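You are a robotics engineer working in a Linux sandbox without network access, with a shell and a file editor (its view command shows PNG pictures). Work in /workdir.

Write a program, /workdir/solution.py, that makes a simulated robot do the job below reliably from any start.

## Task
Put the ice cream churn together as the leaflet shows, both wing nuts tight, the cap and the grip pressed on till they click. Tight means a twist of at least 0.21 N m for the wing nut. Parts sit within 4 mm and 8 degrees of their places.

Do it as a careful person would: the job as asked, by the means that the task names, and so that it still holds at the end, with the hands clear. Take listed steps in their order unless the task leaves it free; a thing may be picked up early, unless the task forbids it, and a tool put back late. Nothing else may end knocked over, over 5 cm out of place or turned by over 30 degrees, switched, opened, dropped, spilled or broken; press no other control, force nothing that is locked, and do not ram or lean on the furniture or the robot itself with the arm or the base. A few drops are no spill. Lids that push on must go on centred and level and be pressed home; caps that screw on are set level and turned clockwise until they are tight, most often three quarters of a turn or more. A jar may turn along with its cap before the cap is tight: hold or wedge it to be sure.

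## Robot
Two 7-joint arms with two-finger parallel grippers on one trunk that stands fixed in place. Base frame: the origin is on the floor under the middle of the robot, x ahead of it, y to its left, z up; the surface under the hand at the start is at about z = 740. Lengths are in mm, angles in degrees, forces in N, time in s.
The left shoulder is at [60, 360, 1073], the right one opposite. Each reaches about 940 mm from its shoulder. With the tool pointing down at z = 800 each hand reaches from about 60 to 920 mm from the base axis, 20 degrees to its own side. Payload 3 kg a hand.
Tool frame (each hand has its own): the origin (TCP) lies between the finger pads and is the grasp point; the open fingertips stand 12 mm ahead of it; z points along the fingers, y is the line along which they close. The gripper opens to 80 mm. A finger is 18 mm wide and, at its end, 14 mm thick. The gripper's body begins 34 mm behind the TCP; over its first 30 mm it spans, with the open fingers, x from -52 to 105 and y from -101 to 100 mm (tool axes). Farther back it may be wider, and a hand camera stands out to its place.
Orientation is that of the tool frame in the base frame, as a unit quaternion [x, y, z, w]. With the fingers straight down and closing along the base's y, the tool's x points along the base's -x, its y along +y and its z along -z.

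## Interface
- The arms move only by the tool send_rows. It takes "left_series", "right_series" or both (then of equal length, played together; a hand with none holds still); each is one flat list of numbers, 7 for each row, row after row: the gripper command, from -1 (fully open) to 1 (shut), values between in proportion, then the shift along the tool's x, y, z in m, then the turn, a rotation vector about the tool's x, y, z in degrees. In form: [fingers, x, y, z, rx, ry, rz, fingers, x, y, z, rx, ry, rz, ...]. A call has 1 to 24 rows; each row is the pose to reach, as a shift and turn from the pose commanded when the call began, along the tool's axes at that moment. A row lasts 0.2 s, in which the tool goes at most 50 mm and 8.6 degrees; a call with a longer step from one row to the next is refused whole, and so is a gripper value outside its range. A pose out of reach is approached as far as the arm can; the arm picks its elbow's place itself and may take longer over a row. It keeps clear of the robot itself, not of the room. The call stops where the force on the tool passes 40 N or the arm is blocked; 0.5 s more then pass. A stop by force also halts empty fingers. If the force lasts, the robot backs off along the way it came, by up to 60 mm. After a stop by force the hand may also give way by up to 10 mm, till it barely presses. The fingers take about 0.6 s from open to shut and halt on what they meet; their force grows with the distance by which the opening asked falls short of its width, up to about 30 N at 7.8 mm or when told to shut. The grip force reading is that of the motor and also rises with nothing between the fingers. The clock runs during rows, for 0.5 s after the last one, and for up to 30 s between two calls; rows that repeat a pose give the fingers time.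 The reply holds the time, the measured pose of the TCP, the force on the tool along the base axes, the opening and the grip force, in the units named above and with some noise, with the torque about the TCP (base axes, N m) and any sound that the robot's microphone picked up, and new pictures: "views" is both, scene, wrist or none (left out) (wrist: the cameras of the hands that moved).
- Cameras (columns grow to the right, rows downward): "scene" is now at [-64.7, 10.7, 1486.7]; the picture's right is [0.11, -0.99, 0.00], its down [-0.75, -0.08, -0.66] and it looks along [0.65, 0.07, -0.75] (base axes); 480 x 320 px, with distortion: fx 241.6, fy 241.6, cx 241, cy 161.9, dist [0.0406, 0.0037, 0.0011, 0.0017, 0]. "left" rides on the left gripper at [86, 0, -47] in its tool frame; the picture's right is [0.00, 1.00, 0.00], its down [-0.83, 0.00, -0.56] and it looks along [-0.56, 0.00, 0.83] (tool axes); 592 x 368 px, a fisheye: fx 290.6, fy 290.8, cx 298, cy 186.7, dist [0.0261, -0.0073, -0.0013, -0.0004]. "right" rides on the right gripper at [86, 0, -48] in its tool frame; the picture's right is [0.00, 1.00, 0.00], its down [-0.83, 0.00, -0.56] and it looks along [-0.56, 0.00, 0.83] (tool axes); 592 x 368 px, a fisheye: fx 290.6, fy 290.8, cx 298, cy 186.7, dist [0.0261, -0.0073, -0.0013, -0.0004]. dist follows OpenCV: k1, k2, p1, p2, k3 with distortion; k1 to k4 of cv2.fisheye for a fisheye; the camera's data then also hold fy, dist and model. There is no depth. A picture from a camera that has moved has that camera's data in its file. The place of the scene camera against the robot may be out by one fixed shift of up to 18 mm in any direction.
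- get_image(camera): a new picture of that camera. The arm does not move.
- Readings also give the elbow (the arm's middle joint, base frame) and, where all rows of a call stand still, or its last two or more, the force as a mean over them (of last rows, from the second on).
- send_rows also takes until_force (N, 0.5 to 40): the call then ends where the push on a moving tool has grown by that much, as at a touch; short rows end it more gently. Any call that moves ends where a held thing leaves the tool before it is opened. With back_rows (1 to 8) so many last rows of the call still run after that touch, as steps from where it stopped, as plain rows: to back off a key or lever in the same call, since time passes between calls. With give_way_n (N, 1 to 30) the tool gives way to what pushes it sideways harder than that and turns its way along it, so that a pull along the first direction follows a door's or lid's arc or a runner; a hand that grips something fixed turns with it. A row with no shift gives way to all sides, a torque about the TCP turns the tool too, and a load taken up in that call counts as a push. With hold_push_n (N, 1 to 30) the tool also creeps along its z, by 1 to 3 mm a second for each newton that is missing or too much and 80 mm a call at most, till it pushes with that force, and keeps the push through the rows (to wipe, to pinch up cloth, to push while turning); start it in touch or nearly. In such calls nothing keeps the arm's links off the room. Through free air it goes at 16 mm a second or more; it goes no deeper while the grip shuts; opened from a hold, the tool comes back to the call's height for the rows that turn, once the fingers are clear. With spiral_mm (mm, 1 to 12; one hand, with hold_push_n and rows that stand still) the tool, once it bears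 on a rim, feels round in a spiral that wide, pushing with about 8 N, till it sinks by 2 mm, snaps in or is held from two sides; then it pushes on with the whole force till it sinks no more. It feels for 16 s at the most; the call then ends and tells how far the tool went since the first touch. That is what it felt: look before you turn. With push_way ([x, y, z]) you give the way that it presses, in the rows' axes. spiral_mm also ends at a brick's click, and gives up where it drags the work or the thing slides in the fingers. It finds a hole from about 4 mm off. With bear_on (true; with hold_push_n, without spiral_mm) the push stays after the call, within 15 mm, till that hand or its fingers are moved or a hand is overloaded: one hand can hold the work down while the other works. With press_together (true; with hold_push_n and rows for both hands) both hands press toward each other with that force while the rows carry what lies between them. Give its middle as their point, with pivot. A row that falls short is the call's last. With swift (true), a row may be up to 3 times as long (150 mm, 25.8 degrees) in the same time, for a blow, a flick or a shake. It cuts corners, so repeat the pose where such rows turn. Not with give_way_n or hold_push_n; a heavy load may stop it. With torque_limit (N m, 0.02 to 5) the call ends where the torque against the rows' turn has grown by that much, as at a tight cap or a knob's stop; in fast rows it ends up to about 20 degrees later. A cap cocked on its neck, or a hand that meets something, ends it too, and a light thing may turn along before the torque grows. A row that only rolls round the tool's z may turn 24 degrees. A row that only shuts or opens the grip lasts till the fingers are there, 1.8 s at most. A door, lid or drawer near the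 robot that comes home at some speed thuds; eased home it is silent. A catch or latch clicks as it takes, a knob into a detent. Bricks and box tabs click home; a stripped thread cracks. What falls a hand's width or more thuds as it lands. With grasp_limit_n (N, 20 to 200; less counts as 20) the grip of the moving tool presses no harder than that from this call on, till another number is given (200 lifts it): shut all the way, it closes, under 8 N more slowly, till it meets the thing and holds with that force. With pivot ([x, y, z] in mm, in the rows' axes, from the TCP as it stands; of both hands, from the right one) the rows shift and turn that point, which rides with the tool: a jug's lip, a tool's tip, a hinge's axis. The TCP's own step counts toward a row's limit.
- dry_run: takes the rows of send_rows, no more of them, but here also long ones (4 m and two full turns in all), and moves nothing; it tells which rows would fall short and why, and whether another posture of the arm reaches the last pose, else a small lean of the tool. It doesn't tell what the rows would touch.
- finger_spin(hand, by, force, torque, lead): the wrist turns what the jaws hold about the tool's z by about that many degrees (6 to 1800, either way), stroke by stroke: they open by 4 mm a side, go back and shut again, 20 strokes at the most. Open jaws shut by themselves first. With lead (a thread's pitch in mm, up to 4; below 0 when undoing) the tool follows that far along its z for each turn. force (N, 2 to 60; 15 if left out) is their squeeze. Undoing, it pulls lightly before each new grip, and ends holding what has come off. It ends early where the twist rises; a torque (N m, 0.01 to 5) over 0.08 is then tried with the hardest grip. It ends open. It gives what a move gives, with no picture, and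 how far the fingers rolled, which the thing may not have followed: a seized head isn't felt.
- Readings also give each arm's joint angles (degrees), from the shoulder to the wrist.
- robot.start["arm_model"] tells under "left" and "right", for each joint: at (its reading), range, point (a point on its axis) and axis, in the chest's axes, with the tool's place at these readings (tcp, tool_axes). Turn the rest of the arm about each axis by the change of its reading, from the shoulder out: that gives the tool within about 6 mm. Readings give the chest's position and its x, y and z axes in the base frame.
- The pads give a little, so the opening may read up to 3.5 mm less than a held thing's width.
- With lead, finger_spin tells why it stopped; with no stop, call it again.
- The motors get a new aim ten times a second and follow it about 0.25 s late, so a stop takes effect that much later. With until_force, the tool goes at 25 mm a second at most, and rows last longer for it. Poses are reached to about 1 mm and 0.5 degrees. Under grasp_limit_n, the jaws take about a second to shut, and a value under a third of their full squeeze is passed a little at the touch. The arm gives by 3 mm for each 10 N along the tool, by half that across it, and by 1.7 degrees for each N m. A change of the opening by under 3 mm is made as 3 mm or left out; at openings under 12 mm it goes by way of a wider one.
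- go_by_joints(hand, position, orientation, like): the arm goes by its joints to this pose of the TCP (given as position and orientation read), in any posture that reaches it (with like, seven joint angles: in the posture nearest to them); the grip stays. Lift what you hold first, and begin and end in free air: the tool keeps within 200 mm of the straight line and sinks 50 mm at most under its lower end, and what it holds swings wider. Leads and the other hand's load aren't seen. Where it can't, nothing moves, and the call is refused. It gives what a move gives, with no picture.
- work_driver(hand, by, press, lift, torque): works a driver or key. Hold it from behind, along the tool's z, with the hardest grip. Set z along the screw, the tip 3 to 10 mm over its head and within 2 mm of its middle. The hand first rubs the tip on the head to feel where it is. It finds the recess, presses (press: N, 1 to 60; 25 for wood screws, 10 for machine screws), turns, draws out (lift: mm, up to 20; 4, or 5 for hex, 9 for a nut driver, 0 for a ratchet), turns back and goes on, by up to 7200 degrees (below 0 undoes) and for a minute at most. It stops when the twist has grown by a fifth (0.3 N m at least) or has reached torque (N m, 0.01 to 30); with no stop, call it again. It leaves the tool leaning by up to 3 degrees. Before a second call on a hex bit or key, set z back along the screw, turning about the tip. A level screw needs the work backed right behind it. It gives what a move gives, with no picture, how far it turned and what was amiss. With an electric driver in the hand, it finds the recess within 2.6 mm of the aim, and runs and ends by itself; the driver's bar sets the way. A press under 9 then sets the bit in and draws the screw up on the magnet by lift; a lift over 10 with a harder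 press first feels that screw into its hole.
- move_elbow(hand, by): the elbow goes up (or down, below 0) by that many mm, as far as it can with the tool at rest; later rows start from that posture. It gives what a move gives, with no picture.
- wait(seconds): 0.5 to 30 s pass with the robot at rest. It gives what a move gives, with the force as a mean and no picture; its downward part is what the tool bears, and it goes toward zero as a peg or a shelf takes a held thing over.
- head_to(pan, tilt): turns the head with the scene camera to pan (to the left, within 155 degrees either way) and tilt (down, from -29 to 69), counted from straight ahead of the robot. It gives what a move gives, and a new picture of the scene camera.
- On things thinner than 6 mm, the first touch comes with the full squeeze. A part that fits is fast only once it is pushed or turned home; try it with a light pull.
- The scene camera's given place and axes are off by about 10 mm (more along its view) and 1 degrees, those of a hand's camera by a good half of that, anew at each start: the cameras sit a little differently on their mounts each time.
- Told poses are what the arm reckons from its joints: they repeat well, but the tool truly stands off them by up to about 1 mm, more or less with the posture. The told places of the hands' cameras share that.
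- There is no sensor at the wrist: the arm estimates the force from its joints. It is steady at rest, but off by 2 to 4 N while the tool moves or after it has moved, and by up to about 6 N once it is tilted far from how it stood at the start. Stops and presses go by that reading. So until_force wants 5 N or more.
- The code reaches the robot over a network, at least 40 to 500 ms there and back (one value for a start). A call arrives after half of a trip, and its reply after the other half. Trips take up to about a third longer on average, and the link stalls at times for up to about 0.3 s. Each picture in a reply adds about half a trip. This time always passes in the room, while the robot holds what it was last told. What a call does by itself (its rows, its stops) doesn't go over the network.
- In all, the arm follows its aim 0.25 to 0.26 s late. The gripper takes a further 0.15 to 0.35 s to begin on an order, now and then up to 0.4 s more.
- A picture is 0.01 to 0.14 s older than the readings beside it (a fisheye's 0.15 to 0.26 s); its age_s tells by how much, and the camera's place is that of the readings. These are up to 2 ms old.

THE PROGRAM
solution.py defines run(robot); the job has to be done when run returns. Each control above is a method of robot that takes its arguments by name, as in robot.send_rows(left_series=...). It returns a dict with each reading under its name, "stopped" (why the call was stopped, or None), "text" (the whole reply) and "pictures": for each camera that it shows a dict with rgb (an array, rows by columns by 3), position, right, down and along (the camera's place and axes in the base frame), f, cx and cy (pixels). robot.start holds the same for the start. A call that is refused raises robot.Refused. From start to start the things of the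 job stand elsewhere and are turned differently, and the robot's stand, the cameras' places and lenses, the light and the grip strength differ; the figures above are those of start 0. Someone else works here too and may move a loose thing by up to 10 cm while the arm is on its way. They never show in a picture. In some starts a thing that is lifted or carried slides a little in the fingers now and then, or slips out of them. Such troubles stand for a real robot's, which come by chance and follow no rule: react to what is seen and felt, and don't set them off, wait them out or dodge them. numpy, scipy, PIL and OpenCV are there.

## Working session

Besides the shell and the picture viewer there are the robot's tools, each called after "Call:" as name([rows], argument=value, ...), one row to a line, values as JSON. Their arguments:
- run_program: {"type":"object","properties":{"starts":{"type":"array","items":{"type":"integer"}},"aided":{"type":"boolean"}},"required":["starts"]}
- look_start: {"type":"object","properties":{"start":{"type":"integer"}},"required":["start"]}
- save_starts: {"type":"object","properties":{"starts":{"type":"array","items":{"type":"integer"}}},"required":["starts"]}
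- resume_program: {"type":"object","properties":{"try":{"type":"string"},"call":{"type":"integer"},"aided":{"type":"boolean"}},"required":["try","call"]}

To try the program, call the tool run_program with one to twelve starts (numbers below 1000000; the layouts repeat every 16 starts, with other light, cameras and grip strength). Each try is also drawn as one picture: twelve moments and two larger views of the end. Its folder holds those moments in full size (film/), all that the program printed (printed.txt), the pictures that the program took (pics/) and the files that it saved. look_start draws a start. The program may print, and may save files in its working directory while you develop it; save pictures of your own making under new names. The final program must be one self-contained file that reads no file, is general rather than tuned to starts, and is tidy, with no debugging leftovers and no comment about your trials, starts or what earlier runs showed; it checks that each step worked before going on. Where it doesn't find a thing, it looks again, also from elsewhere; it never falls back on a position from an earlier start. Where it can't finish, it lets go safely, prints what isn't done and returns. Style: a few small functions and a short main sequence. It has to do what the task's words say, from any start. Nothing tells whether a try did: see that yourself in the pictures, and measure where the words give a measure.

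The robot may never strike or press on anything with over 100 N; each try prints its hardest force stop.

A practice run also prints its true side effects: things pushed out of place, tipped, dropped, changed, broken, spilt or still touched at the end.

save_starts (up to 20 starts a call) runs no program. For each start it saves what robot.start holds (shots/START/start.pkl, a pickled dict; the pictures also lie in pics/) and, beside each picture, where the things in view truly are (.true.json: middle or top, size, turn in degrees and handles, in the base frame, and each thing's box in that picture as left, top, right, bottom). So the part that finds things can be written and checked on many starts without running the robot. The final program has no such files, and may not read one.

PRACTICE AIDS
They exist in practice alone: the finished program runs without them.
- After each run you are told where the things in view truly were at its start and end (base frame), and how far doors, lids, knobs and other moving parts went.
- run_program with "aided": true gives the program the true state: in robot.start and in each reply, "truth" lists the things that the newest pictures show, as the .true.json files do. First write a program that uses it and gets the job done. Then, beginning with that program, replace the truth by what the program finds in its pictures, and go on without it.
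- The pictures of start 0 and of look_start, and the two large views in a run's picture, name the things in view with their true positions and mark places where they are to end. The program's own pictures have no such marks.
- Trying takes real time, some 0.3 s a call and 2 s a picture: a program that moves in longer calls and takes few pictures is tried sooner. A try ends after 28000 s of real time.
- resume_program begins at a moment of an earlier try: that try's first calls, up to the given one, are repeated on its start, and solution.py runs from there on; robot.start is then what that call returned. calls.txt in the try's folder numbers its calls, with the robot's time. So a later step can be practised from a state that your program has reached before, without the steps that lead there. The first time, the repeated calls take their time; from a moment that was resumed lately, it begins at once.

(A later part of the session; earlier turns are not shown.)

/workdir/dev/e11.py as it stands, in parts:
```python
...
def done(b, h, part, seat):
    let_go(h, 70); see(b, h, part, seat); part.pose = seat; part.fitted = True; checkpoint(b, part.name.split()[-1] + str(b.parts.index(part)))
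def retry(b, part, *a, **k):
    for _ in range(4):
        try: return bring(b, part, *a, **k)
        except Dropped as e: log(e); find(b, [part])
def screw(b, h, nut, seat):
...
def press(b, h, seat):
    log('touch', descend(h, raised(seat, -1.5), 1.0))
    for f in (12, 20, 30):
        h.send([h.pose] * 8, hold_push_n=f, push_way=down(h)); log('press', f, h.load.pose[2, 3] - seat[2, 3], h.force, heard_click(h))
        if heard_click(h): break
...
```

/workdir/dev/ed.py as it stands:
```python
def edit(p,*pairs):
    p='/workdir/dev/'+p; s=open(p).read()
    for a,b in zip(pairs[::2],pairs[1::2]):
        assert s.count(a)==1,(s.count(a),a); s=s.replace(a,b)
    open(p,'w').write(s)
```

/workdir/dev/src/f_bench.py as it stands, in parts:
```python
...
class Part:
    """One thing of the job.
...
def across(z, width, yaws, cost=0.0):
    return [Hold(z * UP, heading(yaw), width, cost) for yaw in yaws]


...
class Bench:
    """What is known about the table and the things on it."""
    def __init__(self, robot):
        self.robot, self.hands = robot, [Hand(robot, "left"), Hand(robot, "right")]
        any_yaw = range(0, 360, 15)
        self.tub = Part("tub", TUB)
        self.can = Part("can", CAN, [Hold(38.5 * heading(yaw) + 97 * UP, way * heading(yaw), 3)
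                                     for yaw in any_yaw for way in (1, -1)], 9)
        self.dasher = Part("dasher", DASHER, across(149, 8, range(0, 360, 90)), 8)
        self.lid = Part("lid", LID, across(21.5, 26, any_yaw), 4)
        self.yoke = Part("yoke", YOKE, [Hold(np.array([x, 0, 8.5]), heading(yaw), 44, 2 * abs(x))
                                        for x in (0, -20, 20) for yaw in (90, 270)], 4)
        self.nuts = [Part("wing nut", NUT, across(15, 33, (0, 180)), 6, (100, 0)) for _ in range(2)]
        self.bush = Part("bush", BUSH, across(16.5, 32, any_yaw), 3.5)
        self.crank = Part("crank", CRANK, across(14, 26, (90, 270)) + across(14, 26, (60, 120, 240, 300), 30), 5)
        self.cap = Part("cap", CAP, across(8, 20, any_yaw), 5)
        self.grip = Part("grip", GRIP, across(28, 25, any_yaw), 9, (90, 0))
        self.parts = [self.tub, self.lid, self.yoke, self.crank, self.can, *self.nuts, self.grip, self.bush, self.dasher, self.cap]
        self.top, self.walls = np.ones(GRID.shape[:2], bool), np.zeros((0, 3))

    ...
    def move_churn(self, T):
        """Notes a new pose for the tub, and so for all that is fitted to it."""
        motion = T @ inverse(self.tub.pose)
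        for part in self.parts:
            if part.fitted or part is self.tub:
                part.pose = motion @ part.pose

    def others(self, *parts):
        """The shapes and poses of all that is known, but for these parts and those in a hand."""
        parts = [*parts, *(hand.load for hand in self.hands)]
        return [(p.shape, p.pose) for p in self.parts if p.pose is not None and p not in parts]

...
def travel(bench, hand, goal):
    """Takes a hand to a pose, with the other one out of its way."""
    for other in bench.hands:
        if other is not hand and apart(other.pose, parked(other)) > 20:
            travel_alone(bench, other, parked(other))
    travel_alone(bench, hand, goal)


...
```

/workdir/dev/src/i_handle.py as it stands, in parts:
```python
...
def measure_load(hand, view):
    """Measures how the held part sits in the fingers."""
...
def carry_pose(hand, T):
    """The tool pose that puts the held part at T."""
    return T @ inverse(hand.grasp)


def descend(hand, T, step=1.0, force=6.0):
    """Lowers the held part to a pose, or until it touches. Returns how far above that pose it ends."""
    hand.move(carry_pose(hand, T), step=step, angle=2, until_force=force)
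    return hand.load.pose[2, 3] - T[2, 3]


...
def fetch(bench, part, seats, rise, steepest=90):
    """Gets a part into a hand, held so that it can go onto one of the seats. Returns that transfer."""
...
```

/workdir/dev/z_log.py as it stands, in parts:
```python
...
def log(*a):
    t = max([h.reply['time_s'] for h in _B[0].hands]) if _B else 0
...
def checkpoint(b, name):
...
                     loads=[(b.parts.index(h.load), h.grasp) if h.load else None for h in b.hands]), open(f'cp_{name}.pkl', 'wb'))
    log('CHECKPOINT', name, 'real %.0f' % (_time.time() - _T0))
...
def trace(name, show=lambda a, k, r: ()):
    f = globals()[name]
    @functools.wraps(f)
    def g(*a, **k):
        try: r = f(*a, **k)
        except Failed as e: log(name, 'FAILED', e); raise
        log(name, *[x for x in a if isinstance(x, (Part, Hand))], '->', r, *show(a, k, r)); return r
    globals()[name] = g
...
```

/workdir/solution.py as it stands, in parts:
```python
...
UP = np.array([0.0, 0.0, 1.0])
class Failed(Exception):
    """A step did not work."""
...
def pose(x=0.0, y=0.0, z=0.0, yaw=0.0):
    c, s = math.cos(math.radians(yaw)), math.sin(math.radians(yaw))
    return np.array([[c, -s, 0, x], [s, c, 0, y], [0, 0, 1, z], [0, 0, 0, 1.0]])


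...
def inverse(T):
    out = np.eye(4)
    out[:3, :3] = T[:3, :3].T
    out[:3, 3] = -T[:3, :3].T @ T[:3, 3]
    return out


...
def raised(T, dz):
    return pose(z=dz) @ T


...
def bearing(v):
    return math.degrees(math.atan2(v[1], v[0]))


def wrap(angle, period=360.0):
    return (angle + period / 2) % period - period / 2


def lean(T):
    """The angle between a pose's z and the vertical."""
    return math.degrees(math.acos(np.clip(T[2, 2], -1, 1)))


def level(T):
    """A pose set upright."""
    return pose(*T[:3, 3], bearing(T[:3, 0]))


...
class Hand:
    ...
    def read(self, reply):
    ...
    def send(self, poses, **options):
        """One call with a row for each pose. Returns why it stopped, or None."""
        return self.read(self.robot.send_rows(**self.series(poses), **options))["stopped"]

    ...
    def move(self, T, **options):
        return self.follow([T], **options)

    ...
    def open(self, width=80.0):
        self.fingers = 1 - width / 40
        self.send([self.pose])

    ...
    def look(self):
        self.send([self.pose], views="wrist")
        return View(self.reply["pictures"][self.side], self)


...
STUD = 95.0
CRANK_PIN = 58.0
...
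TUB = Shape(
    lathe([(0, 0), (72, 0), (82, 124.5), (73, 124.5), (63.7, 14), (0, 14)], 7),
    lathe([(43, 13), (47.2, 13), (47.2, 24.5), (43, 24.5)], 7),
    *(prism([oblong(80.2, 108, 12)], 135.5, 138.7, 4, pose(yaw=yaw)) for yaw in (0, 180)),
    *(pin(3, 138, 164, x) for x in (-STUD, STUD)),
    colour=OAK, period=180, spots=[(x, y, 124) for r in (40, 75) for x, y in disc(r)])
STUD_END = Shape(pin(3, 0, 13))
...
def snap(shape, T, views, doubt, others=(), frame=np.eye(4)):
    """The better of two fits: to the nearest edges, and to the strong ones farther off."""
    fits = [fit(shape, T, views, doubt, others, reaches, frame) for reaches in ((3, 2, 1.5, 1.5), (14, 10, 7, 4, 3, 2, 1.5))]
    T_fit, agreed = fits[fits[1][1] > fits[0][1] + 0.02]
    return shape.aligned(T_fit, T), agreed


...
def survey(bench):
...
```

```bash
cd /workdir/dev; cat src/h_look.py src/i_handle.py src/j_job.py z_log.py e11.py
```

```text
# ---------------------------------------------------------------- looking

LOOKOUTS = [(570, 100, 0), (570, 350, 0)]
MORE_LOOKOUTS = [(740, 150, -60), (450, 200, -40), (720, 450, -50), (700, 0, 50), (430, 450, 0)]
FOUND = 0.5


def look_from(bench, hand, x, y, z, yaw, pitch):
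    """A picture from a pose, or from as near to it as the arm can come."""
    points, inwards = bench.obstacles(), -heading(bearing([x, y, 0] - hand.chain.shoulder))
    poses = (pose(*back * inwards) @ tool_at(x, y, z, yaw, pitch) for back in range(0, 400, 20))
    T = next((T for T in poses if posture(hand, T, points) > 18), None)
    if T is not None:
        travel(bench, hand, T)
    return hand.look()


def look_down(bench, hand, lookouts):
    sign = hand.chain.sign
    return [look_from(bench, hand, x, sign * y, 1100, sign * yaw, -20) for x, y, yaw in lookouts]


def find_tub(bench, hand):
    """Finds the tub, and on it the true place of this hand's camera. Returns the pictures."""
    views = []
    for lookouts in (LOOKOUTS, MORE_LOOKOUTS):
        views += look_down(bench, hand, lookouts)
        for x, y, _ in patches(TUB, resting(TUB, 0), views, GRID[..., 0] > 330, count=1):
            ahead, close = bearing([x, y, 0] - hand.chain.shoulder), []
            for yaw, z, pitch in ((0, 985, 0), (-70, 1000, -5), (70, 1000, -5), (0, 1010, 15), (0, 1000, -20)):
                at = [x, y, z] - 3 * pitch * heading(ahead + yaw)
                close.append(look_from(bench, hand, *at, ahead + yaw, pitch))
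            T = match_colour(TUB, [pose(x, y, TABLE)], close, 48, 12)[0]
            for _ in range(2):
                T, agreed = calibrate(T, close)
                if agreed > 0.52:
                    bench.tub.pose = T
                    return views + close
                hand.mount = np.zeros(6)
    raise Failed("the tub was not found")


def recognise(bench, parts, views):
    """Looks for parts anywhere on the table in these pictures. Returns those that are not in them."""
    for part in parts:
        part.pose = None
    for part in parts:
        merit, T = locate(part.shape, part.tilts, views, bench.top, bench.others(part))
        part.pose = T if merit > FOUND else None
    return [part for part in parts if part.pose is None]


def find(bench, parts, views=()):
    """Finds parts in the pictures at hand, else in new ones from more and more places."""
    missing, views = recognise(bench, parts, views), list(views)
    for lookouts, hand in itertools.product((LOOKOUTS, MORE_LOOKOUTS), bench.hands):
        if missing:
            views += look_down(bench, hand, lookouts)
            missing = recognise(bench, missing, views)
    if missing:
        raise Failed(f"the {missing[0].name} was not found")


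def find_label(bench, views):
    """Turns the tub's frame so that its label is on the -y side, as in the leaflet."""
    sides = sorted([bench.tub.pose, bench.tub.pose @ pose(yaw=180)], key=lambda T: -T[0, 1])
    for hand in sorted(bench.hands, key=lambda hand: hand.chain.shoulder @ sides[0][:3, 1]):
        if np.ptp([label_shown(T, views) for T in sides]) < 0.004:
            x, y, _ = apply(sides[0], [0, -120, 0])
            views = [*views, look_from(bench, hand, x, y, 980, bearing(sides[0][:3, 1]), 0)]
    bench.tub.pose = max(sides, key=lambda T: label_shown(T, views))


def survey(bench):
    views = [view for hand in bench.hands for view in find_tub(bench, hand)]
    bench.map_table(views)
    find(bench, bench.parts[1:], views)
    find_label(bench, views)




# ---------------------------------------------------------------- taking and setting down

def find_again(bench, part, view):
    """Measures a resting part in a close picture. Returns whether it is still where it was thought to be."""
    before = part.pose
    around = np.linalg.norm(GRID[..., :2] - apply(before, part.shape.middle)[:2], axis=2) < 140
    merit, T = rest_fit(part.shape, before, [view], bench.others(part))
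    if merit < 0.75:
        anew = locate(part.shape, part.tilts, [view], around & bench.top, bench.others(part))
        merit, T = max((merit, T), anew, key=lambda item: item[0])
    if merit < FOUND:
        find(bench, [part], [view])
        return False
    part.pose = part.shape.aligned(T, before)
    return apart(part.pose, before) < 8 and np.linalg.norm(turn_of(inverse(before) @ part.pose)) < 8


def approach(bench, part, transfer):
    """Brings the open fingers round a part, measuring it on the way. Returns whether it stayed for that."""
    hand, tool = transfer.hand, transfer.tool
    hand.fingers = 1 - (transfer.width + PLAY) / 40
    travel(bench, hand, backed(part.pose @ tool, HOVER))
    views = [hand.look()]
    if not find_again(bench, part, views[0]):
        return False
    for distance in (45, 0):
        stopped = hand.move(backed(part.pose @ tool, distance), until_force=10)
        views.append(hand.look())
        T, _ = snap(part.shape, part.pose, views, [2, 2, 0.7, 0, 0, 2], bench.others(part))
        if stopped or agreement(part.shape, T, views[-1:], bench.others(part)) < 0.2:
            hand.move(backed(hand.pose, HOVER - distance))
            return False
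        part.pose = T
    return True


def take(bench, part, transfer):
    """Grasps a part and lifts it. Returns whether that worked."""
    hand = transfer.hand
    if not approach(bench, part, transfer):
        return False
    x, _, z = (inverse(part.pose @ transfer.tool) @ hand.pose)[:3, 3]
    hand.shut()
    if not -4.5 < hand.width - transfer.width < 3 or hand.width < 1.5:
        hand.open(transfer.width + PLAY)
        hand.move(backed(hand.pose, HOVER))
        return False
    hand.hold(part, pose(-x, 0, -z) @ inverse(transfer.tool))
    hand.move(raised(hand.pose, 15), step=5)
    measure_load(hand, hand.look())
    return True


def measure_load(hand, view):
    """Measures how the held part sits in the fingers."""
    part = hand.load
    firm = fit(part.shape, part.pose, [view], [0.1, 0.5, 0.1, 0.3, 0.3, 1], frame=hand.pose)
    slid = snap(part.shape, part.pose, [view], [3, 0.5, 3, 1, 6, 2], frame=hand.pose)
    T, agreed = slid if slid[1] > firm[1] + 0.06 else firm
    hand.hold(part, inverse(hand.pose) @ part.shape.aligned(T, part.pose))
    return agreed


def carry_pose(hand, T):
    """The tool pose that puts the held part at T."""
    return T @ inverse(hand.grasp)


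def descend(hand, T, step=1.0, force=6.0):
    """Lowers the held part to a pose, or until it touches. Returns how far above that pose it ends."""
    hand.move(carry_pose(hand, T), step=step, angle=2, until_force=force)
    return hand.load.pose[2, 3] - T[2, 3]


def let_go(hand, rise=40.0):
    """Opens the fingers a little and draws the hand back."""
    hand.hold(None, None)
    hand.open(min(hand.width + PLAY, 80))
    hand.move(backed(hand.pose, rise))


def set_down(bench, hand, goal):
    """Puts the held part on the table."""
    part = hand.load
    travel(bench, hand, carry_pose(hand, raised(goal, 60)))
    measure_load(hand, hand.look())
    goal = raised(goal, TABLE - apply(goal, part.shape.points)[:, 2].min())
    hand.move(carry_pose(hand, raised(goal, 6)), until_force=10)
    descend(hand, raised(goal, -1.5), 0.6, 5)
    let_go(hand, HOVER)
    tilt = min(part.tilts, key=lambda tilt: abs(tilt - lean(goal)))
    part.pose = goal if tilt else pose(*goal[:2, 3], TABLE, bearing(goal[:3, 0]))


def finisher(bench, T):
    """The hand that best reaches down to a place."""
    def comfort(hand):
        return posture(hand, tool_at(*T[:2, 3], 930, bearing(T[:3, 3] - hand.chain.shoulder)), bench.walls)
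    return max(bench.hands, key=comfort)


def fetch(bench, part, seats, rise, steepest=90):
    """Gets a part into a hand, held so that it can go onto one of the seats. Returns that transfer."""
    for _ in range(10):
        transfer = plan(bench, part, seats, rise, bench.hands, 1.0, steepest) if lean(part.pose) < 30 else None
        if transfer:
            if take(bench, part, transfer):
                return transfer
            continue
        transfer = plan_staging(bench, part, finisher(bench, seats[0]))
        if not transfer:
            raise Failed(f"the {part.name} is out of reach")
        if take(bench, part, transfer):
            set_down(bench, transfer.hand, transfer.goal)
    raise Failed(f"the {part.name} could not be taken")


# ---------------------------------------------------------------- assembling

ANY_YAW = range(0, 360, 30)


def measure_churn(bench, views):
    """Measures the tub as this hand sees it from here."""
    T, agreed = snap(TUB, bench.tub.pose, views, [2, 2, 1, 0, 0, 1], bench.others(bench.tub))
    bench.move_churn(T)
    return agreed


def sight(bench, hand, host, seat, heights):
    """Lowers the held part by stages over its seat on a host, and measures the host on the way."""
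    views, on_tub = [], inverse(bench.tub.pose) @ host.pose
    for height in heights:
        T = carry_pose(hand, raised(level(host.pose @ seat), height))
        if views:
            hand.move(T, until_force=10)
        else:
            travel(bench, hand, T)
        views.append(hand.look())
        if len(views) == 1:
            measure_load(hand, views[0])
        agreed = measure_churn(bench, views)
        if host is not bench.tub:
            host.pose, agreed = snap(host.shape, bench.tub.pose @ on_tub, views, [0.7, 0.7, 0.1, 0, 0, 2], bench.others(host))
    return agreed


def bring(bench, part, host, x, z, yaws, heights, early=0.0, steepest=90):
    """Fetches a part and holds it just over its seat on a host. Returns the hand and that seat."""
    seats = [level(host.pose @ pose(x, 0, z + early, yaw)) for yaw in yaws]
    transfer = fetch(bench, part, seats, heights[0], steepest)
    seat = pose(x, 0, z, bearing(transfer.goal[:3, 0]) - bearing(host.pose[:3, 0]))
    sight(bench, transfer.hand, host, seat, heights)
    return transfer.hand, level(host.pose @ seat)


def down(hand):
    """Straight down, in the tool's axes."""
    return (-hand.pose[2, :3]).tolist()


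def slide_on(hand, seat, rest=0.0):
    """Lowers the held part to within rest of its seat, feeling for the way in where it meets a rim."""
    for _ in range(3):
        if descend(hand, raised(seat, -1.5), 1.3) < rest + 2.5:
            return
        hand.send([hand.pose] * 2, hold_push_n=8, spiral_mm=3, push_way=down(hand))
        seat = pose(*(hand.load.pose - seat)[:2, 3]) @ seat
    raise Failed(f"the {hand.load.name} did not go on")


def heard_click(hand):
    return any("heard" in line and "click" in line for line in hand.reply["text"].splitlines())


# ---- DEV ONLY
import pickle, time as _time, sys as _sys, functools, traceback
np.set_printoptions(precision=1, suppress=True, linewidth=200)
_LOG = open('log.txt', 'w'); _NV = [0]; _T0 = _time.time(); _B = []; _CALLS = [0]; _LAST = [None]
def _fmt(x):
    if isinstance(x, (float, np.floating)): return '%.2f' % x
    if isinstance(x, np.ndarray) and x.shape == (4, 4): return '<%.1f %.1f %.1f y%.1f l%.1f>' % (*x[:3, 3], bearing(x[:3, 0]), lean(x))
    if isinstance(x, Part): return x.name
    if isinstance(x, Hand): return x.side
    if isinstance(x, Transfer): return 'Tr(%s yp%s w%.0f goal%s)' % (x.hand.side, np.round(yaw_pitch(x.goal @ x.tool)), x.width, _fmt(x.goal))
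    if isinstance(x, tuple): return '(' + ' '.join(map(_fmt, x)) + ')'
    return str(x)
def log(*a):
    t = max([h.reply['time_s'] for h in _B[0].hands]) if _B else 0
    print('%.0f #%d v%d' % (t, _CALLS[0], _NV[0] - 1), *map(_fmt, a), file=_LOG, flush=True)
class _Proxy:
    def __init__(s, robot): s._r = robot; s.start = robot.start; s.Refused = robot.Refused
    def __getattr__(s, n):
        f = getattr(s._r, n)
        def g(**k):
            r = f(**k); _CALLS[0] += 1; _LAST[0] = r
            extra = [l for l in r['text'].split('\n') if l and not l.startswith(('left_', 'right_', 'time_s', 'chest', 'head ', 'pictures', 'views', 'left joints allow', 'right joints allow', 'stopped in'))]
            if r.get('stopped') or extra:
                side = 'left' if 'left_series' in k or k.get('hand') == 'left' else 'right'
                log('   >', n, (r.get('stopped') or '').split(';')[0][8:110], '|'.join(extra)[:300], 'F', np.array(r.get(side + '_contact_force', 0)), 'z', r.get(side + '_position', [0] * 3)[2])
            return r
        return g
def _state(b): return dict(parts=[(p.pose, p.fitted) for p in b.parts], mount=[h.mount for h in b.hands], tint=[h.table_tint for h in b.hands])
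_look = Hand.look
def _look2(self):
    v = _look(self); pic = dict(self.reply['pictures'][self.side]); pic['rgb'] = cv2.imencode('.png', pic['rgb'])[1]
    d = dict(pic=pic, pose=self.pose, width=self.width, side=self.side, t=self.reply['time_s'], by=_sys._getframe(1).f_code.co_name,
             load=_B[0].parts.index(self.load) if self.load else None, state=_state(_B[0]), truth=self.reply.get('truth'))
    v.number = _NV[0]; _NV[0] += 1
    pickle.dump(d, open('v%03d.pkl' % v.number, 'wb'))
    return v
Hand.look = _look2
_binit = Bench.__init__
def _binit2(self, robot): _binit(self, _Proxy(robot)); _B[:] = [self]
Bench.__init__ = _binit2
def checkpoint(b, name):
    pickle.dump(dict(_state(b), top=b.top, walls=b.walls, fingers=[h.fingers for h in b.hands], calls=_CALLS[0], at=[h.pose for h in b.hands],
                     loads=[(b.parts.index(h.load), h.grasp) if h.load else None for h in b.hands]), open(f'cp_{name}.pkl', 'wb'))
    log('CHECKPOINT', name, 'real %.0f' % (_time.time() - _T0))
def restore(robot, path):
    b = Bench(robot); c = pickle.load(open('/workdir/runs/' + path + '.pkl', 'rb'))
    for p, (T, f) in zip(b.parts, c['parts']): p.pose, p.fitted = T, f
    for h, m, t, f, l in zip(b.hands, c['mount'], c['tint'], c['fingers'], c['loads']):
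        h.mount, h.table_tint, h.fingers = m, t, f
        if l: h.hold(b.parts[l[0]], l[1])
    assert all(np.linalg.norm(h.pose - T) < 1.5 for h, T in zip(b.hands, c['at'])), 'replay diverged'
    b.top, b.walls, _CALLS[0] = c['top'], c['walls'], c['calls']
    return b
def trace(name, show=lambda a, k, r: ()):
    f = globals()[name]
    @functools.wraps(f)
    def g(*a, **k):
        try: r = f(*a, **k)
        except Failed as e: log(name, 'FAILED', e); raise
        log(name, *[x for x in a if isinstance(x, (Part, Hand))], '->', r, *show(a, k, r)); return r
    globals()[name] = g
def _g(h): return np.r_[h.grasp[:3, 3], turn_of(h.grasp @ turn([0, 180, 0]))].round(2).tolist() if h.load else None
for _n, _s in dict(plan_staging=None, find_again=lambda a, k, r: (a[1].pose,), approach=lambda a, k, r: (a[1].pose,), take=lambda a, k, r: ('w', a[2].hand.width),
                   measure_load=lambda a, k, r: (_g(a[0]),), descend=lambda a, k, r: (a[0].force,), set_down=None, find=None).items():
    if _n in globals(): trace(_n, *([_s] if _s else []))
trace('sight', lambda a, k, r: (a[2].pose,)); trace('slide_on'); trace('fetch')
def spin(h, c, by, per=20, dz=0, **k):
    n = math.ceil(abs(by) / per)
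    return h.send([raised(about(c, pose(yaw=-by * (i + 1) / n)) @ h.pose, dz * (i + 1) / n) for i in range(n)], **k)
def see(b, h, part, seat):
    v = h.look(); T, a = snap(part.shape, seat, [v], [0.5, 0.5, 4, 1.5, 1.5, 5], b.others(part)); log('SEEN', part, a, T, 'off', (T - seat)[:3, 3]); return T
def done(b, h, part, seat):
    let_go(h, 70); see(b, h, part, seat); part.pose = seat; part.fitted = True; checkpoint(b, part.name.split()[-1] + str(b.parts.index(part)))
def retry(b, part, *a, **k):
    for _ in range(4):
        try: return bring(b, part, *a, **k)
        except Dropped as e: log(e); find(b, [part])
def screw(b, h, nut, seat):
    c = seat[:3, 3]; sign = h.chain.sign
    spin(h, c, 90 + sign * (h.chain.twist(h.pose) + 45), hold_push_n=5, torque_limit=0.25); log('first', nut.pose, h.force, h.torque * 100)
    for i in range(40):
        G = h.grasp; P = nut.pose; h.hold(None, None); h.open(46); spin(h, c, -180, 22.5)
        if i < 4 or i % 4 == 0: P = see(b, h, nut, pose(*c[:2], P[2, 3], bearing(P[:3, 0])))
        else: P = pose(*c[:2], P[2, 3], bearing(P[:3, 0]))
        h.move(P @ pose(yaw=180) @ inverse(G)); h.shut(); h.hold(nut, G); t0 = h.torque[2]; y0 = h.chain.yaw(h.pose)
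        s = spin(h, c, 180, 15, hold_push_n=5, torque_limit=0.2); log('stroke', i, 'z', nut.pose[2, 3] - c[2], 'turned', y0 - h.chain.yaw(h.pose), 'w', h.width, h.force, t0, h.torque[2])
        if s: break
    for i in range(8):
        spin(h, c, 4, 2); log(' more', y0 - h.chain.yaw(h.pose), h.torque[2], h.width)
        if abs(h.torque[2] - t0) > 0.4: break
    h.look()
def press(b, h, seat):
    log('touch', descend(h, raised(seat, -1.5), 1.0))
    for f in (12, 20, 30):
        h.send([h.pose] * 8, hold_push_n=f, push_way=down(h)); log('press', f, h.load.pose[2, 3] - seat[2, 3], h.force, heard_click(h))
        if heard_click(h): break
def run(robot):
    b = Bench(robot); survey(b); checkpoint(b, 'survey')
    try:
        h, seat = retry(b, b.can, b.tub, 0, 14, ANY_YAW, (170, 90, 16)); slide_on(h, seat); done(b, h, b.can, seat)
        h, seat = retry(b, b.dasher, b.can, 0, 4, bearing(b.tub.pose[:3, 0]) - bearing(b.can.pose[:3, 0]) + np.arange(0, 360, 90), (160, 130, 105)); slide_on(h, seat); done(b, h, b.dasher, seat)
        h, seat = retry(b, b.lid, b.dasher, 0, 95, ANY_YAW, (130, 100, 77), 10); slide_on(h, seat, 13); done(b, h, b.lid, seat)
        h, seat = retry(b, b.yoke, b.tub, 0, 140, (0, 180), (100, 55, 29)); slide_on(h, seat); done(b, h, b.yoke, seat)
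        for nut, x in zip(b.nuts, (STUD, -STUD)):
            stud = Part('stud', STUD_END); stud.pose = b.tub.pose @ pose(x, 0, 151.5)
            h, seat = retry(b, nut, stud, 0, 0, ANY_YAW, (70, 38, 17), steepest=5); descend(h, seat, 0.6); checkpoint(b, 'on%d' % x)
            screw(b, h, nut, seat); done(b, h, nut, pose(*seat[:3, 3], bearing(nut.pose[:3, 0])))
        h, seat = retry(b, b.bush, b.dasher, 0, 122, ANY_YAW, (100, 72, 50)); slide_on(h, seat); done(b, h, b.bush, seat)
        h, seat = retry(b, b.crank, b.dasher, 0, 142, [round(wrap(bearing(b.tub.pose[:3, 0]) - bearing(b.dasher.pose[:3, 0])) / 90) * 90], (80, 52, 30)); slide_on(h, seat); done(b, h, b.crank, seat)
        h, seat = retry(b, b.cap, b.dasher, 0, 160, ANY_YAW, (65, 35, 12)); press(b, h, seat); done(b, h, b.cap, seat)
        h, seat = retry(b, b.grip, b.crank, CRANK_PIN, 8, ANY_YAW, (85, 56, 34)); press(b, h, seat); done(b, h, b.grip, seat)
    except Failed as e: print(e)
```

```bash
cd /workdir/runs; ls; ls 015*; for d in 015*/*; do if [ -f $d/log.txt ]; then echo == $d; tail -22 $d/log.txt | cut -c1-220; fi; done; [ -f 015/log.txt ] && tail -20 015/log.txt | cut -c1-200; cat /workdir/dev/sv.py
```

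```text
002_start1
003_start0
004_start13
005_start4
006_start0
007_start0
008_start0
008_start1
008_start10
008_start11
008_start2
008_start3
008_start4
008_start5
008_start6
008_start7
008_start8
008_start9
009_start12
009_start14
010_start11
010_start7
011_start11
012_start7
013_start7
014_start7
015_start11
015_start5
015_start11:
calls.txt
cp_can4.pkl
cp_survey.pkl
film
film.png
log.txt
pics
printed.txt
solution.py
v000.pkl
v001.pkl
v002.pkl
v003.pkl
v004.pkl
v005.pkl
v006.pkl
v007.pkl
v008.pkl
v009.pkl
v010.pkl
v011.pkl
v012.pkl
v013.pkl
v014.pkl
v015.pkl
v016.pkl
v017.pkl
v018.pkl
v019.pkl
v020.pkl
v021.pkl
v022.pkl
v023.pkl
v024.pkl
v025.pkl
v026.pkl
v027.pkl
v028.pkl

015_start5:
calls.txt
cp_can4.pkl
cp_survey.pkl
film
film.png
log.txt
pics
printed.txt
solution.py
v000.pkl
v001.pkl
v002.pkl
v003.pkl
v004.pkl
v005.pkl
v006.pkl
v007.pkl
v008.pkl
v009.pkl
v010.pkl
v011.pkl
v012.pkl
v013.pkl
v014.pkl
v015.pkl
v016.pkl
v017.pkl
v018.pkl
v019.pkl
v020.pkl
v021.pkl
v022.pkl
v023.pkl
v024.pkl
v025.pkl
v026.pkl
v027.pkl
v028.pkl
v029.pkl
"""sv.py run size cols part:view ... | view ... : pictures with the model as believed just after them"""
from dv import *
run=[os.path.basename(p) for p in glob.glob('/workdir/runs/%s*'%sys.argv[1])][0]; z=int(sys.argv[2]); cols=int(sys.argv[3]); ims=[]
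items=[a.split(':') for a in sys.argv[4:]]; nums={int(a[-1]) for a in items}
V,H,b=load_run(run,nums|{n+1 for n in nums}); names='tub lid yoke crank can nut0 nut1 grip bush dasher cap'.split()
for a in items:
    k=int(a[-1]); v=V[k]
    if len(a)==1: ims.append(Image.fromarray(v.rgb).rotate(180).resize((z,z*368//592),Image.BICUBIC)); continue
    idx=[names.index(n) for n in a[0].split(',') if n in names]; nxt=V.get(k+1,v)
    P=[nxt.poses[i] if nxt.d['load']!=i and v.d['load']!=i else v.poses[i] for i in idx]
    oth=[(p.shape,T) for j,(p,T) in enumerate(zip(b.parts,v.poses)) if j not in idx and T is not None and j!=v.d['load']]
    box=None
    if a[0].endswith('@'):
        c=v.project(apply(v.tool,[[0,0,18]]))[0].astype(int); box=np.r_[c-85,c+85].clip(0)
    ims.append(overlay(v,[(b.parts[i].shape,T) for i,T in zip(idx,P)],z,others=oth,box=box))
sheet(ims,cols)
```

```bash
cd /workdir/runs; for d in 015_start11 015_start5; do echo == $d; tail -24 $d/log.txt | cut -c1-200; done; tail -22 015_start11/calls.txt | cut -c1-260
```

```text
== 015_start11
110 #40 v17 fetch can -> Tr(left yp[-49. -10.] w3 goal<499.2 121.4 754.0 y-34.1 l0.0>)
115 #42 v18 measure_load left -> 0.75 [-16.8, -37.96, 98.99, 1.7, -9.87, -14.93]
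125 #46 v20 sight left tub -> 0.74 <500.1 123.0 740.0 y-4.5 l0.0>
129 #47 v20 descend left -> 1.82 [ 2.3 -1.3  2.5]
129 #47 v20 slide_on left -> None
132 #50 v21 SEEN can 0.82 <500.8 122.8 753.9 y-34.5 l0.2> off [ 0.7 -0.3 -0. ]
132 #50 v21 CHECKPOINT can4 real 124
147 #54 v22 find_again dasher -> True <425.4 280.7 738.8 y70.2 l0.0>
155 #58 v24 approach dasher -> True <425.4 280.6 739.3 y70.1 l0.0>
159 #61 v25 measure_load right -> 0.74 [-0.0, 0.42, 152.98, -0.01, 0.33, -0.63]
159 #61 v25 take dasher -> True w 10.50
159 #61 v25 fetch dasher -> Tr(right yp[86. -0.] w8 goal<500.1 123.0 758.0 y85.5 l0.0>)
164 #63 v26 measure_load right -> 0.79 [-0.35, 0.48, 152.81, 0.01, 0.23, -0.56]
170 #67 v28 sight right can -> 0.73 <499.8 120.5 753.7 y-33.8 l0.0>
170 #68 v28    > send_rows in row 17 (right hand): the force on the tool changed by as much as was asked  F [-0.5  0.   0.4] z 998.90
175 #68 v28 descend right -> 89.92 [-0.5  0.   0.4]
175 #69 v28    > send_rows  the right tool went since the first touch: [-0.2, -2.1, -0.2] F [0.4 1.6 6.6] z 998.50
192 #70 v28    > send_rows in row 4 (right hand): the force on the tool changed by as much as was asked  F [1.4 1.  1.3] z 998.70
194 #70 v28 descend right -> 89.73 [1.4 1.  1.3]
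194 #71 v28    > send_rows  the right tool went since the first touch: [0.3, 1.6, -0.7] F [-0.8  0.9  7.4] z 997.90
211 #72 v28    > send_rows in row 5 (right hand): the force on the tool changed by as much as was asked  F [0.5 2.2 1.2] z 997.80
213 #72 v28 descend right -> 88.82 [0.5 2.2 1.2]
213 #73 v28    > send_rows  the right tool went since the first touch: [0.1, 1.4, -0.7] F [-0.9  1.8  8. ] z 997.20
230 #73 v28 slide_on FAILED the dasher did not go on
== 015_start5
121 #44 v18 take can -> True w 4.40
121 #44 v18 fetch can -> Tr(left yp[-88.  -0.] w3 goal<561.3 68.3 754.0 y-58.2 l0.0>)
127 #46 v19 measure_load left -> 0.73 [-0.32, -37.4, 99.87, -0.14, -0.08, -30.0]
137 #50 v21 sight left tub -> 0.79 <560.6 67.9 740.0 y-88.0 l0.0>
141 #51 v21 descend left -> 1.36 [ 2.1 -1.1  2. ]
141 #51 v21 slide_on left -> None
145 #54 v22 SEEN can 0.88 <560.1 67.8 753.6 y-58.0 l0.1> off [-0.5 -0.1 -0.4]
145 #54 v22 CHECKPOINT can4 real 135
150 #56 v23 find_again dasher -> True <866.5 331.5 739.9 y31.0 l0.0>
159 #60 v25 approach dasher -> True <866.1 331.5 739.1 y30.4 l0.0>
163 #63 v26 measure_load left -> 0.66 [-27.29, -0.01, 152.53, -15.56, -0.18, 179.28]
163 #63 v26 take dasher -> True w 7.70
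163 #63 v26 fetch dasher -> Tr(left yp[-88. -10.] w8 goal<560.6 67.9 758.0 y92.0 l0.0>)
169 #65 v27 measure_load left -> 0.81 [-27.18, 0.29, 152.58, -15.46, -0.05, 179.12]
176 #69 v29 sight left can -> 0.80 <560.3 67.8 753.7 y-57.7 l0.0>
176 #70 v29    > send_rows in row 7 (left hand): the force on the tool changed by as much as was asked  F [ 2.9 -0.7 -0.6] z 1013.30
179 #70 v29 descend left -> 102.12 [ 2.9 -0.7 -0.6]
179 #71 v29    > send_rows  the left tool went since the first touch: [0.9, -1.3, -0.7] F [2.9 1.6 4.3] z 1012.40
197 #72 v29    > send_rows in row 4 (left hand): the force on the tool changed by as much as was asked  F [3.  0.5 0. ] z 1012.60
198 #72 v29 descend left -> 101.43 [3.  0.5 0. ]
198 #73 v29    > send_rows  the left tool went since the first touch: [2.0, 0.6, -0.7] F [ 0.  -0.2  5.7] z 1012.10
216 #74 v29    > send_rows in row 4 (left hand): the force on the tool changed by as much as was asked  F [ 0.6 -0.1 -2.8] z 1011.40
217 #74 v29 descend left -> 100.23 [ 0.6 -0.1 -2.8]
230 #75 v29 slide_on FAILED the dasher did not go on
52 142.3 s send_rows
53 146.2 s send_rows
54 147.1 s send_rows
55 150.4 s send_rows
56 151.3 s send_rows
57 154.2 s send_rows
58 155.1 s send_rows
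59 157.0 s send_rows
60 158.3 s send_rows
61 159.2 s send_rows
62 162.6 s send_rows
63 163.5 s send_rows
64 165.8 s send_rows
65 166.7 s send_rows
66 169.1 s send_rows
67 169.9 s send_rows
68 174.9 s send_rows
69 192.2 s send_rows
70 193.7 s send_rows
71 211.0 s send_rows
72 212.6 s send_rows
73 229.9 s send_rows
```

```bash
cd /workdir/dev; cat ed.py; python3 - <<'E'
from ed import edit
edit('src/f_bench.py','across(149, 8, range(0, 360, 90)), 8)','across(151, 8, range(0, 360, 90)), 7)')
edit('src/i_handle.py','''def descend(hand, T, step=1.0, force=6.0):
    """Lowers the held part to a pose, or until it touches. Returns how far above that pose it ends."""
    hand.move(carry_pose(hand, T), step=step, angle=2, until_force=force)
    return hand.load.pose[2, 3] - T[2, 3]
''','''def descend(hand, T, height, step=1.0, force=6.0):
    """Takes the held part's foot to a height over a pose without turning it. Returns whether it touched on the way."""
    shift = T[:3, 3] + height * UP - hand.load.pose[:3, 3]
    return bool(hand.move(pose(*shift) @ hand.pose, step=step, until_force=force))
''','descend(hand, raised(goal, -1.5), 0.6, 5)','descend(hand, goal, -1.5, 0.6, 5)')
E
cat > src/j_job.py <<'E'
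# ---------------------------------------------------------------- assembling

ANY_YAW = range(0, 360, 30)


def measure_churn(bench, views):
    """Measures the tub as this hand sees it from here."""
    T, agreed = snap(TUB, bench.tub.pose, views, [2, 2, 1, 0, 0, 1], bench.others(bench.tub))
    bench.move_churn(T)
    return agreed


def sight(bench, hand, host, seat, heights):
    """Lowers the held part by stages over its seat on a host, and measures both on the way."""
    views, on_tub = [], inverse(bench.tub.pose) @ host.pose
    for height in heights:
        T = carry_pose(hand, raised(level(host.pose @ seat), height))
        if views:
            hand.move(T, until_force=10)
        else:
            travel(bench, hand, T)
        views.append(hand.look())
        measure_load(hand, views[-1])
        agreed = measure_churn(bench, views)
        if host is not bench.tub:
            host.pose, agreed = snap(host.shape, bench.tub.pose @ on_tub, views, [0.7, 0.7, 0.1, 0, 0, 2], bench.others(host))
    return agreed


def bring(bench, part, host, x, z, yaws, heights, early=0.0, steepest=90):
    """Fetches a part and holds it just over its seat on a host. Returns the hand and that seat."""
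    seats = [level(host.pose @ pose(x, 0, z + early, yaw)) for yaw in yaws]
    transfer = fetch(bench, part, seats, heights[0], steepest)
    seat = pose(x, 0, z, bearing(transfer.goal[:3, 0]) - bearing(host.pose[:3, 0]))
    sight(bench, transfer.hand, host, seat, heights)
    return transfer.hand, level(host.pose @ seat)


def down(hand):
    """Straight down, in the tool's axes."""
    return (-hand.pose[2, :3]).tolist()


def height(hand, seat):
    """How far the held part is above its seat."""
    return hand.load.pose[2, 3] - seat[2, 3]


def steer(hand, seat, mouth):
    """Lowers the held part to the height where it enters, by short steps that each bring it nearer to the axis."""
    for above in np.linspace(height(hand, seat), mouth, 6)[1:]:
        descend(hand, seat, above)


def slide_on(hand, seat, rest=0.0):
    """Lowers the held part to within rest of its seat, feeling for the way in where it meets a rim."""
    for spirals in range(3):
        if spirals:
            hand.send([hand.pose] * 2, hold_push_n=8, spiral_mm=3, push_way=down(hand))
        descend(hand, hand.load.pose, -1.5 - height(hand, seat), 1.3)
        if height(hand, seat) < rest + 1:
            return
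    raise Failed(f"the {hand.load.name} did not go on")


def heard_click(hand):
    return any("heard" in line and "click" in line for line in hand.reply["text"].splitlines())


E
python3 - <<'E'
import re
s=open('/workdir/dev/e11.py').read()
s=s.replace("trace('slide_on'); trace('fetch')","trace('slide_on'); trace('fetch')\n_d = descend.__wrapped__\ndef descend(h, T, *a):\n    r = _d(h, T, *a); log('  desc', r, 'off %.2f %.2f %.1f' % tuple((h.load.pose - T)[:3, 3]), 'lean', lean(h.load.pose), h.force); return r")
s=s.replace("log('touch', descend(h, raised(seat, -1.5), 1.0))","descend(h, seat, -1.5)")
i=s.index('def run(robot)')
s=s[:i]+'''def on(b, part, host, x, z, yaws, mouth, heights=None, **k):
    h, seat = retry(b, part, host, x, z, yaws, heights or (mouth + 65, mouth + 35, mouth + 11), **k); steer(h, seat, mouth + 1); return h, seat
def run(robot):
    b = Bench(robot); survey(b); checkpoint(b, 'survey')
    try:
        h, seat = on(b, b.can, b.tub, 0, 14, ANY_YAW, 11, (170, 90, 22)); slide_on(h, seat); done(b, h, b.can, seat)
        h, seat = on(b, b.dasher, b.can, 0, 4, bearing(b.tub.pose[:3, 0]) - bearing(b.can.pose[:3, 0]) + np.arange(0, 360, 90), 101); descend(h, seat, 97); measure_load(h, h.look()); slide_on(h, seat); done(b, h, b.dasher, seat)
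        h, seat = on(b, b.lid, b.dasher, 0, 95, ANY_YAW, 66, (135, 105, 80), early=10); slide_on(h, seat, 13); done(b, h, b.lid, seat)
        h, seat = on(b, b.yoke, b.tub, 0, 140, (0, 180), 24, (100, 60, 35)); slide_on(h, seat); done(b, h, b.yoke, seat)
        for nut, x in zip(b.nuts, (STUD, -STUD)):
            stud = Part('stud', STUD_END); stud.pose = b.tub.pose @ pose(x, 0, 151.5)
            h, seat = on(b, nut, stud, 0, 0, ANY_YAW, 12.5, (70, 40, 22), steepest=5); descend(h, seat, 0, 0.6); checkpoint(b, 'on%d' % x)
            screw(b, h, nut, seat); done(b, h, nut, pose(*seat[:3, 3], bearing(nut.pose[:3, 0])))
        h, seat = on(b, b.bush, b.dasher, 0, 122, ANY_YAW, 39, (105, 75, 52)); slide_on(h, seat); done(b, h, b.bush, seat)
        h, seat = on(b, b.crank, b.dasher, 0, 142, [round(wrap(bearing(b.tub.pose[:3, 0]) - bearing(b.dasher.pose[:3, 0])) / 90) * 90], 18, (85, 55, 32)); slide_on(h, seat); done(b, h, b.crank, seat)
        h, seat = on(b, b.cap, b.dasher, 0, 160, ANY_YAW, 8); press(b, h, seat); done(b, h, b.cap, seat)
        h, seat = on(b, b.grip, b.crank, CRANK_PIN, 8, ANY_YAW, 30); press(b, h, seat); done(b, h, b.grip, seat)
    except Failed as e: print(e)
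'''
open('/workdir/dev/e12.py','w').write(s)
E
cat src/*.py z_log.py e12.py > ../solution.py; python3 -c "import sys; sys.path.insert(0,'/workdir'); import os; os.chdir('/tmp'); import solution"; grep -n "height" src/f_bench.py
```

```text
def edit(p,*pairs):
    p='/workdir/dev/'+p; s=open(p).read()
    for a,b in zip(pairs[::2],pairs[1::2]):
        assert s.count(a)==1,(s.count(a),a); s=s.replace(a,b)
    open(p,'w').write(s)
40:    """The height of each box's lowest corner."""
122:    def height(T):
130:    z = np.array([height(T) for T in path])
```

Call:
run_program(starts=[5,11,7,0])

```text
start 5: the program ran to its end; ended at 723 s after 306 calls; force stops 0; side effects: none; picture: runs/016_start5/film.png
truly, at the start (base frame, mm): churn tub middle [560.0, 68.0, 822.0], turned -88.0 degrees; cream can middle [748.0, 197.0, 792.0], turned -3.0 degrees; churn dasher middle [867.0, 331.0, 824.0], turned -150.0 degrees; can lid middle [490.0, 276.0, 752.0], turned 122.0 degrees; churn yoke middle [788.0, -437.0, 746.0], turned -12.0 degrees; bearing bush middle [787.0, -29.0, 750.0], turned 160.0 degrees; churn crank middle [761.0, -174.0, 759.0], turned 87.0 degrees; wing nut middle [704.0, 86.0, 746.0], turned 6.0 degrees; wing nut middle [544.0, -86.0, 746.0], turned 0.0 degrees; shaft cap middle [825.0, -256.0, 748.0], turned 11.0 degrees; crank grip middle [720.0, -274.0, 752.0], turned 37.0 degrees
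truly, at the end (base frame, mm): churn tub middle [560.0, 68.0, 822.0], turned -88.0 degrees; cream can middle [561.0, 69.0, 806.0], turned -68.0 degrees; churn dasher middle [562.0, 68.0, 842.0], turned -88.0 degrees; can lid middle [562.0, 68.0, 868.0], turned 93.0 degrees; churn yoke middle [560.0, 68.0, 887.0], turned 91.0 degrees; bearing bush middle [787.0, -29.0, 750.0], turned 160.0 degrees; churn crank middle [761.0, -174.0, 759.0], turned 87.0 degrees; wing nut middle [704.0, 86.0, 746.0], turned 6.0 degrees; wing nut middle [361.0, -97.0, 746.0], turned -148.0 degrees; shaft cap middle [825.0, -256.0, 748.0], turned 11.0 degrees; crank grip middle [720.0, -274.0, 752.0], turned 37.0 degrees
the wing nut could not be taken

start 11: the program ran to its end; ended at 642 s after 295 calls; force stops 0; side effects: none; picture: runs/016_start11/film.png
truly, at the start (base frame, mm): churn tub middle [500.0, 122.0, 822.0], turned -4.0 degrees; cream can middle [585.0, 359.0, 792.0], turned -135.0 degrees; churn dasher middle [426.0, 281.0, 824.0], turned 160.0 degrees; can lid middle [419.0, 423.0, 752.0], turned -153.0 degrees; churn yoke middle [454.0, -241.0, 746.0], turned -142.0 degrees; bearing bush middle [513.0, -13.0, 750.0], turned -162.0 degrees; churn crank middle [672.0, -113.0, 759.0], turned 71.0 degrees; wing nut middle [604.0, -287.0, 746.0], turned 78.0 degrees; wing nut middle [680.0, 106.0, 746.0], turned 53.0 degrees; shaft cap middle [695.0, -41.0, 748.0], turned 49.0 degrees; crank grip middle [595.0, -97.0, 752.0], turned 167.0 degrees
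truly, at the end (base frame, mm): churn tub middle [500.0, 122.0, 822.0], turned -4.0 degrees; cream can middle [500.0, 123.0, 806.0], turned -171.0 degrees; churn dasher middle [499.0, 122.0, 842.0], turned 177.0 degrees; can lid middle [499.0, 122.0, 865.0], turned 173.0 degrees; churn yoke middle [500.0, 122.0, 886.0], turned -4.0 degrees; bearing bush middle [513.0, -13.0, 750.0], turned -162.0 degrees; churn crank middle [672.0, -113.0, 759.0], turned 71.0 degrees; wing nut middle [604.0, -287.0, 746.0], turned 78.0 degrees; wing nut middle [480.0, -553.0, 746.0], turned -115.0 degrees; shaft cap middle [695.0, -41.0, 748.0], turned 49.0 degrees; crank grip middle [595.0, -97.0, 752.0], turned 167.0 degrees
the wing nut could not be taken

start 7: the program ran to its end; ended at 225 s after 83 calls; force stops 0; side effects: none; picture: runs/016_start7/film.png
truly, at the start (base frame, mm): churn tub middle [560.0, 122.0, 822.0], turned -177.0 degrees; cream can middle [700.0, 349.0, 792.0], turned 118.0 degrees; churn dasher middle [705.0, 480.0, 824.0], turned 21.0 degrees; can lid middle [355.0, 263.0, 752.0], turned -59.0 degrees; churn yoke middle [612.0, -139.0, 746.0], turned 173.0 degrees; bearing bush middle [444.0, 504.0, 750.0], turned -44.0 degrees; churn crank middle [369.0, 109.0, 759.0], turned -45.0 degrees; wing nut middle [771.0, -240.0, 746.0], turned 78.0 degrees; wing nut middle [657.0, -246.0, 746.0], turned -44.0 degrees; shaft cap middle [760.0, -72.0, 748.0], turned -19.0 degrees; crank grip middle [531.0, -19.0, 752.0], turned 3.0 degrees; rock salt packet middle [950.0, -320.0, 825.0], turned -99.0 degrees; leaflet middle [914.0, 69.0, 873.0], turned -94.0 degrees
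truly, at the end (base frame, mm): churn tub middle [560.0, 122.0, 822.0], turned -177.0 degrees; cream can middle [757.0, 198.0, 780.0], turned 50.0 degrees; churn dasher middle [705.0, 480.0, 824.0], turned 21.0 degrees; can lid middle [355.0, 263.0, 752.0], turned -59.0 degrees; churn yoke middle [612.0, -139.0, 746.0], turned 173.0 degrees; bearing bush middle [444.0, 504.0, 750.0], turned -44.0 degrees; churn crank middle [369.0, 109.0, 759.0], turned -45.0 degrees; wing nut middle [771.0, -240.0, 746.0], turned 78.0 degrees; wing nut middle [657.0, -246.0, 746.0], turned -44.0 degrees; shaft cap middle [760.0, -72.0, 748.0], turned -19.0 degrees; crank grip middle [531.0, -19.0, 752.0], turned 3.0 degrees
the can was not found

start 0: the program ran to its end; ended at 606 s after 294 calls; force stops 0; side effects: none; picture: runs/016_start0/film.png
truly, at the start (base frame, mm): churn tub middle [581.0, 138.0, 822.0], turned -175.0 degrees; cream can middle [766.0, 237.0, 792.0], turned 77.0 degrees; churn dasher middle [804.0, 447.0, 824.0], turned 100.0 degrees; can lid middle [521.0, 292.0, 752.0], turned -179.0 degrees; churn yoke middle [448.0, -64.0, 746.0], turned 175.0 degrees; bearing bush middle [465.0, 409.0, 750.0], turned -143.0 degrees; churn crank middle [624.0, -41.0, 759.0], turned 174.0 degrees; wing nut middle [777.0, 139.0, 746.0], turned -74.0 degrees; wing nut middle [475.0, -147.0, 746.0], turned 52.0 degrees; shaft cap middle [664.0, -198.0, 748.0], turned 162.0 degrees; crank grip middle [757.0, -4.0, 752.0], turned -120.0 degrees
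truly, at the end (base frame, mm): churn tub middle [581.0, 138.0, 822.0], turned -175.0 degrees; cream can middle [581.0, 138.0, 806.0], turned 51.0 degrees; churn dasher middle [580.0, 138.0, 842.0], turned 5.0 degrees; can lid middle [580.0, 138.0, 865.0], turned -84.0 degrees; churn yoke middle [581.0, 138.0, 886.0], turned -174.0 degrees; bearing bush middle [465.0, 409.0, 750.0], turned -143.0 degrees; churn crank middle [624.0, -41.0, 759.0], turned 174.0 degrees; wing nut middle [548.0, -386.0, 746.0], turned -93.0 degrees; wing nut middle [475.0, -147.0, 746.0], turned 52.0 degrees; shaft cap middle [664.0, -198.0, 748.0], turned 162.0 degrees; crank grip middle [757.0, -4.0, 752.0], turned -120.0 degrees; rock salt packet middle [950.0, -320.0, 825.0], turned -99.0 degrees
the wing nut could not be taken
```

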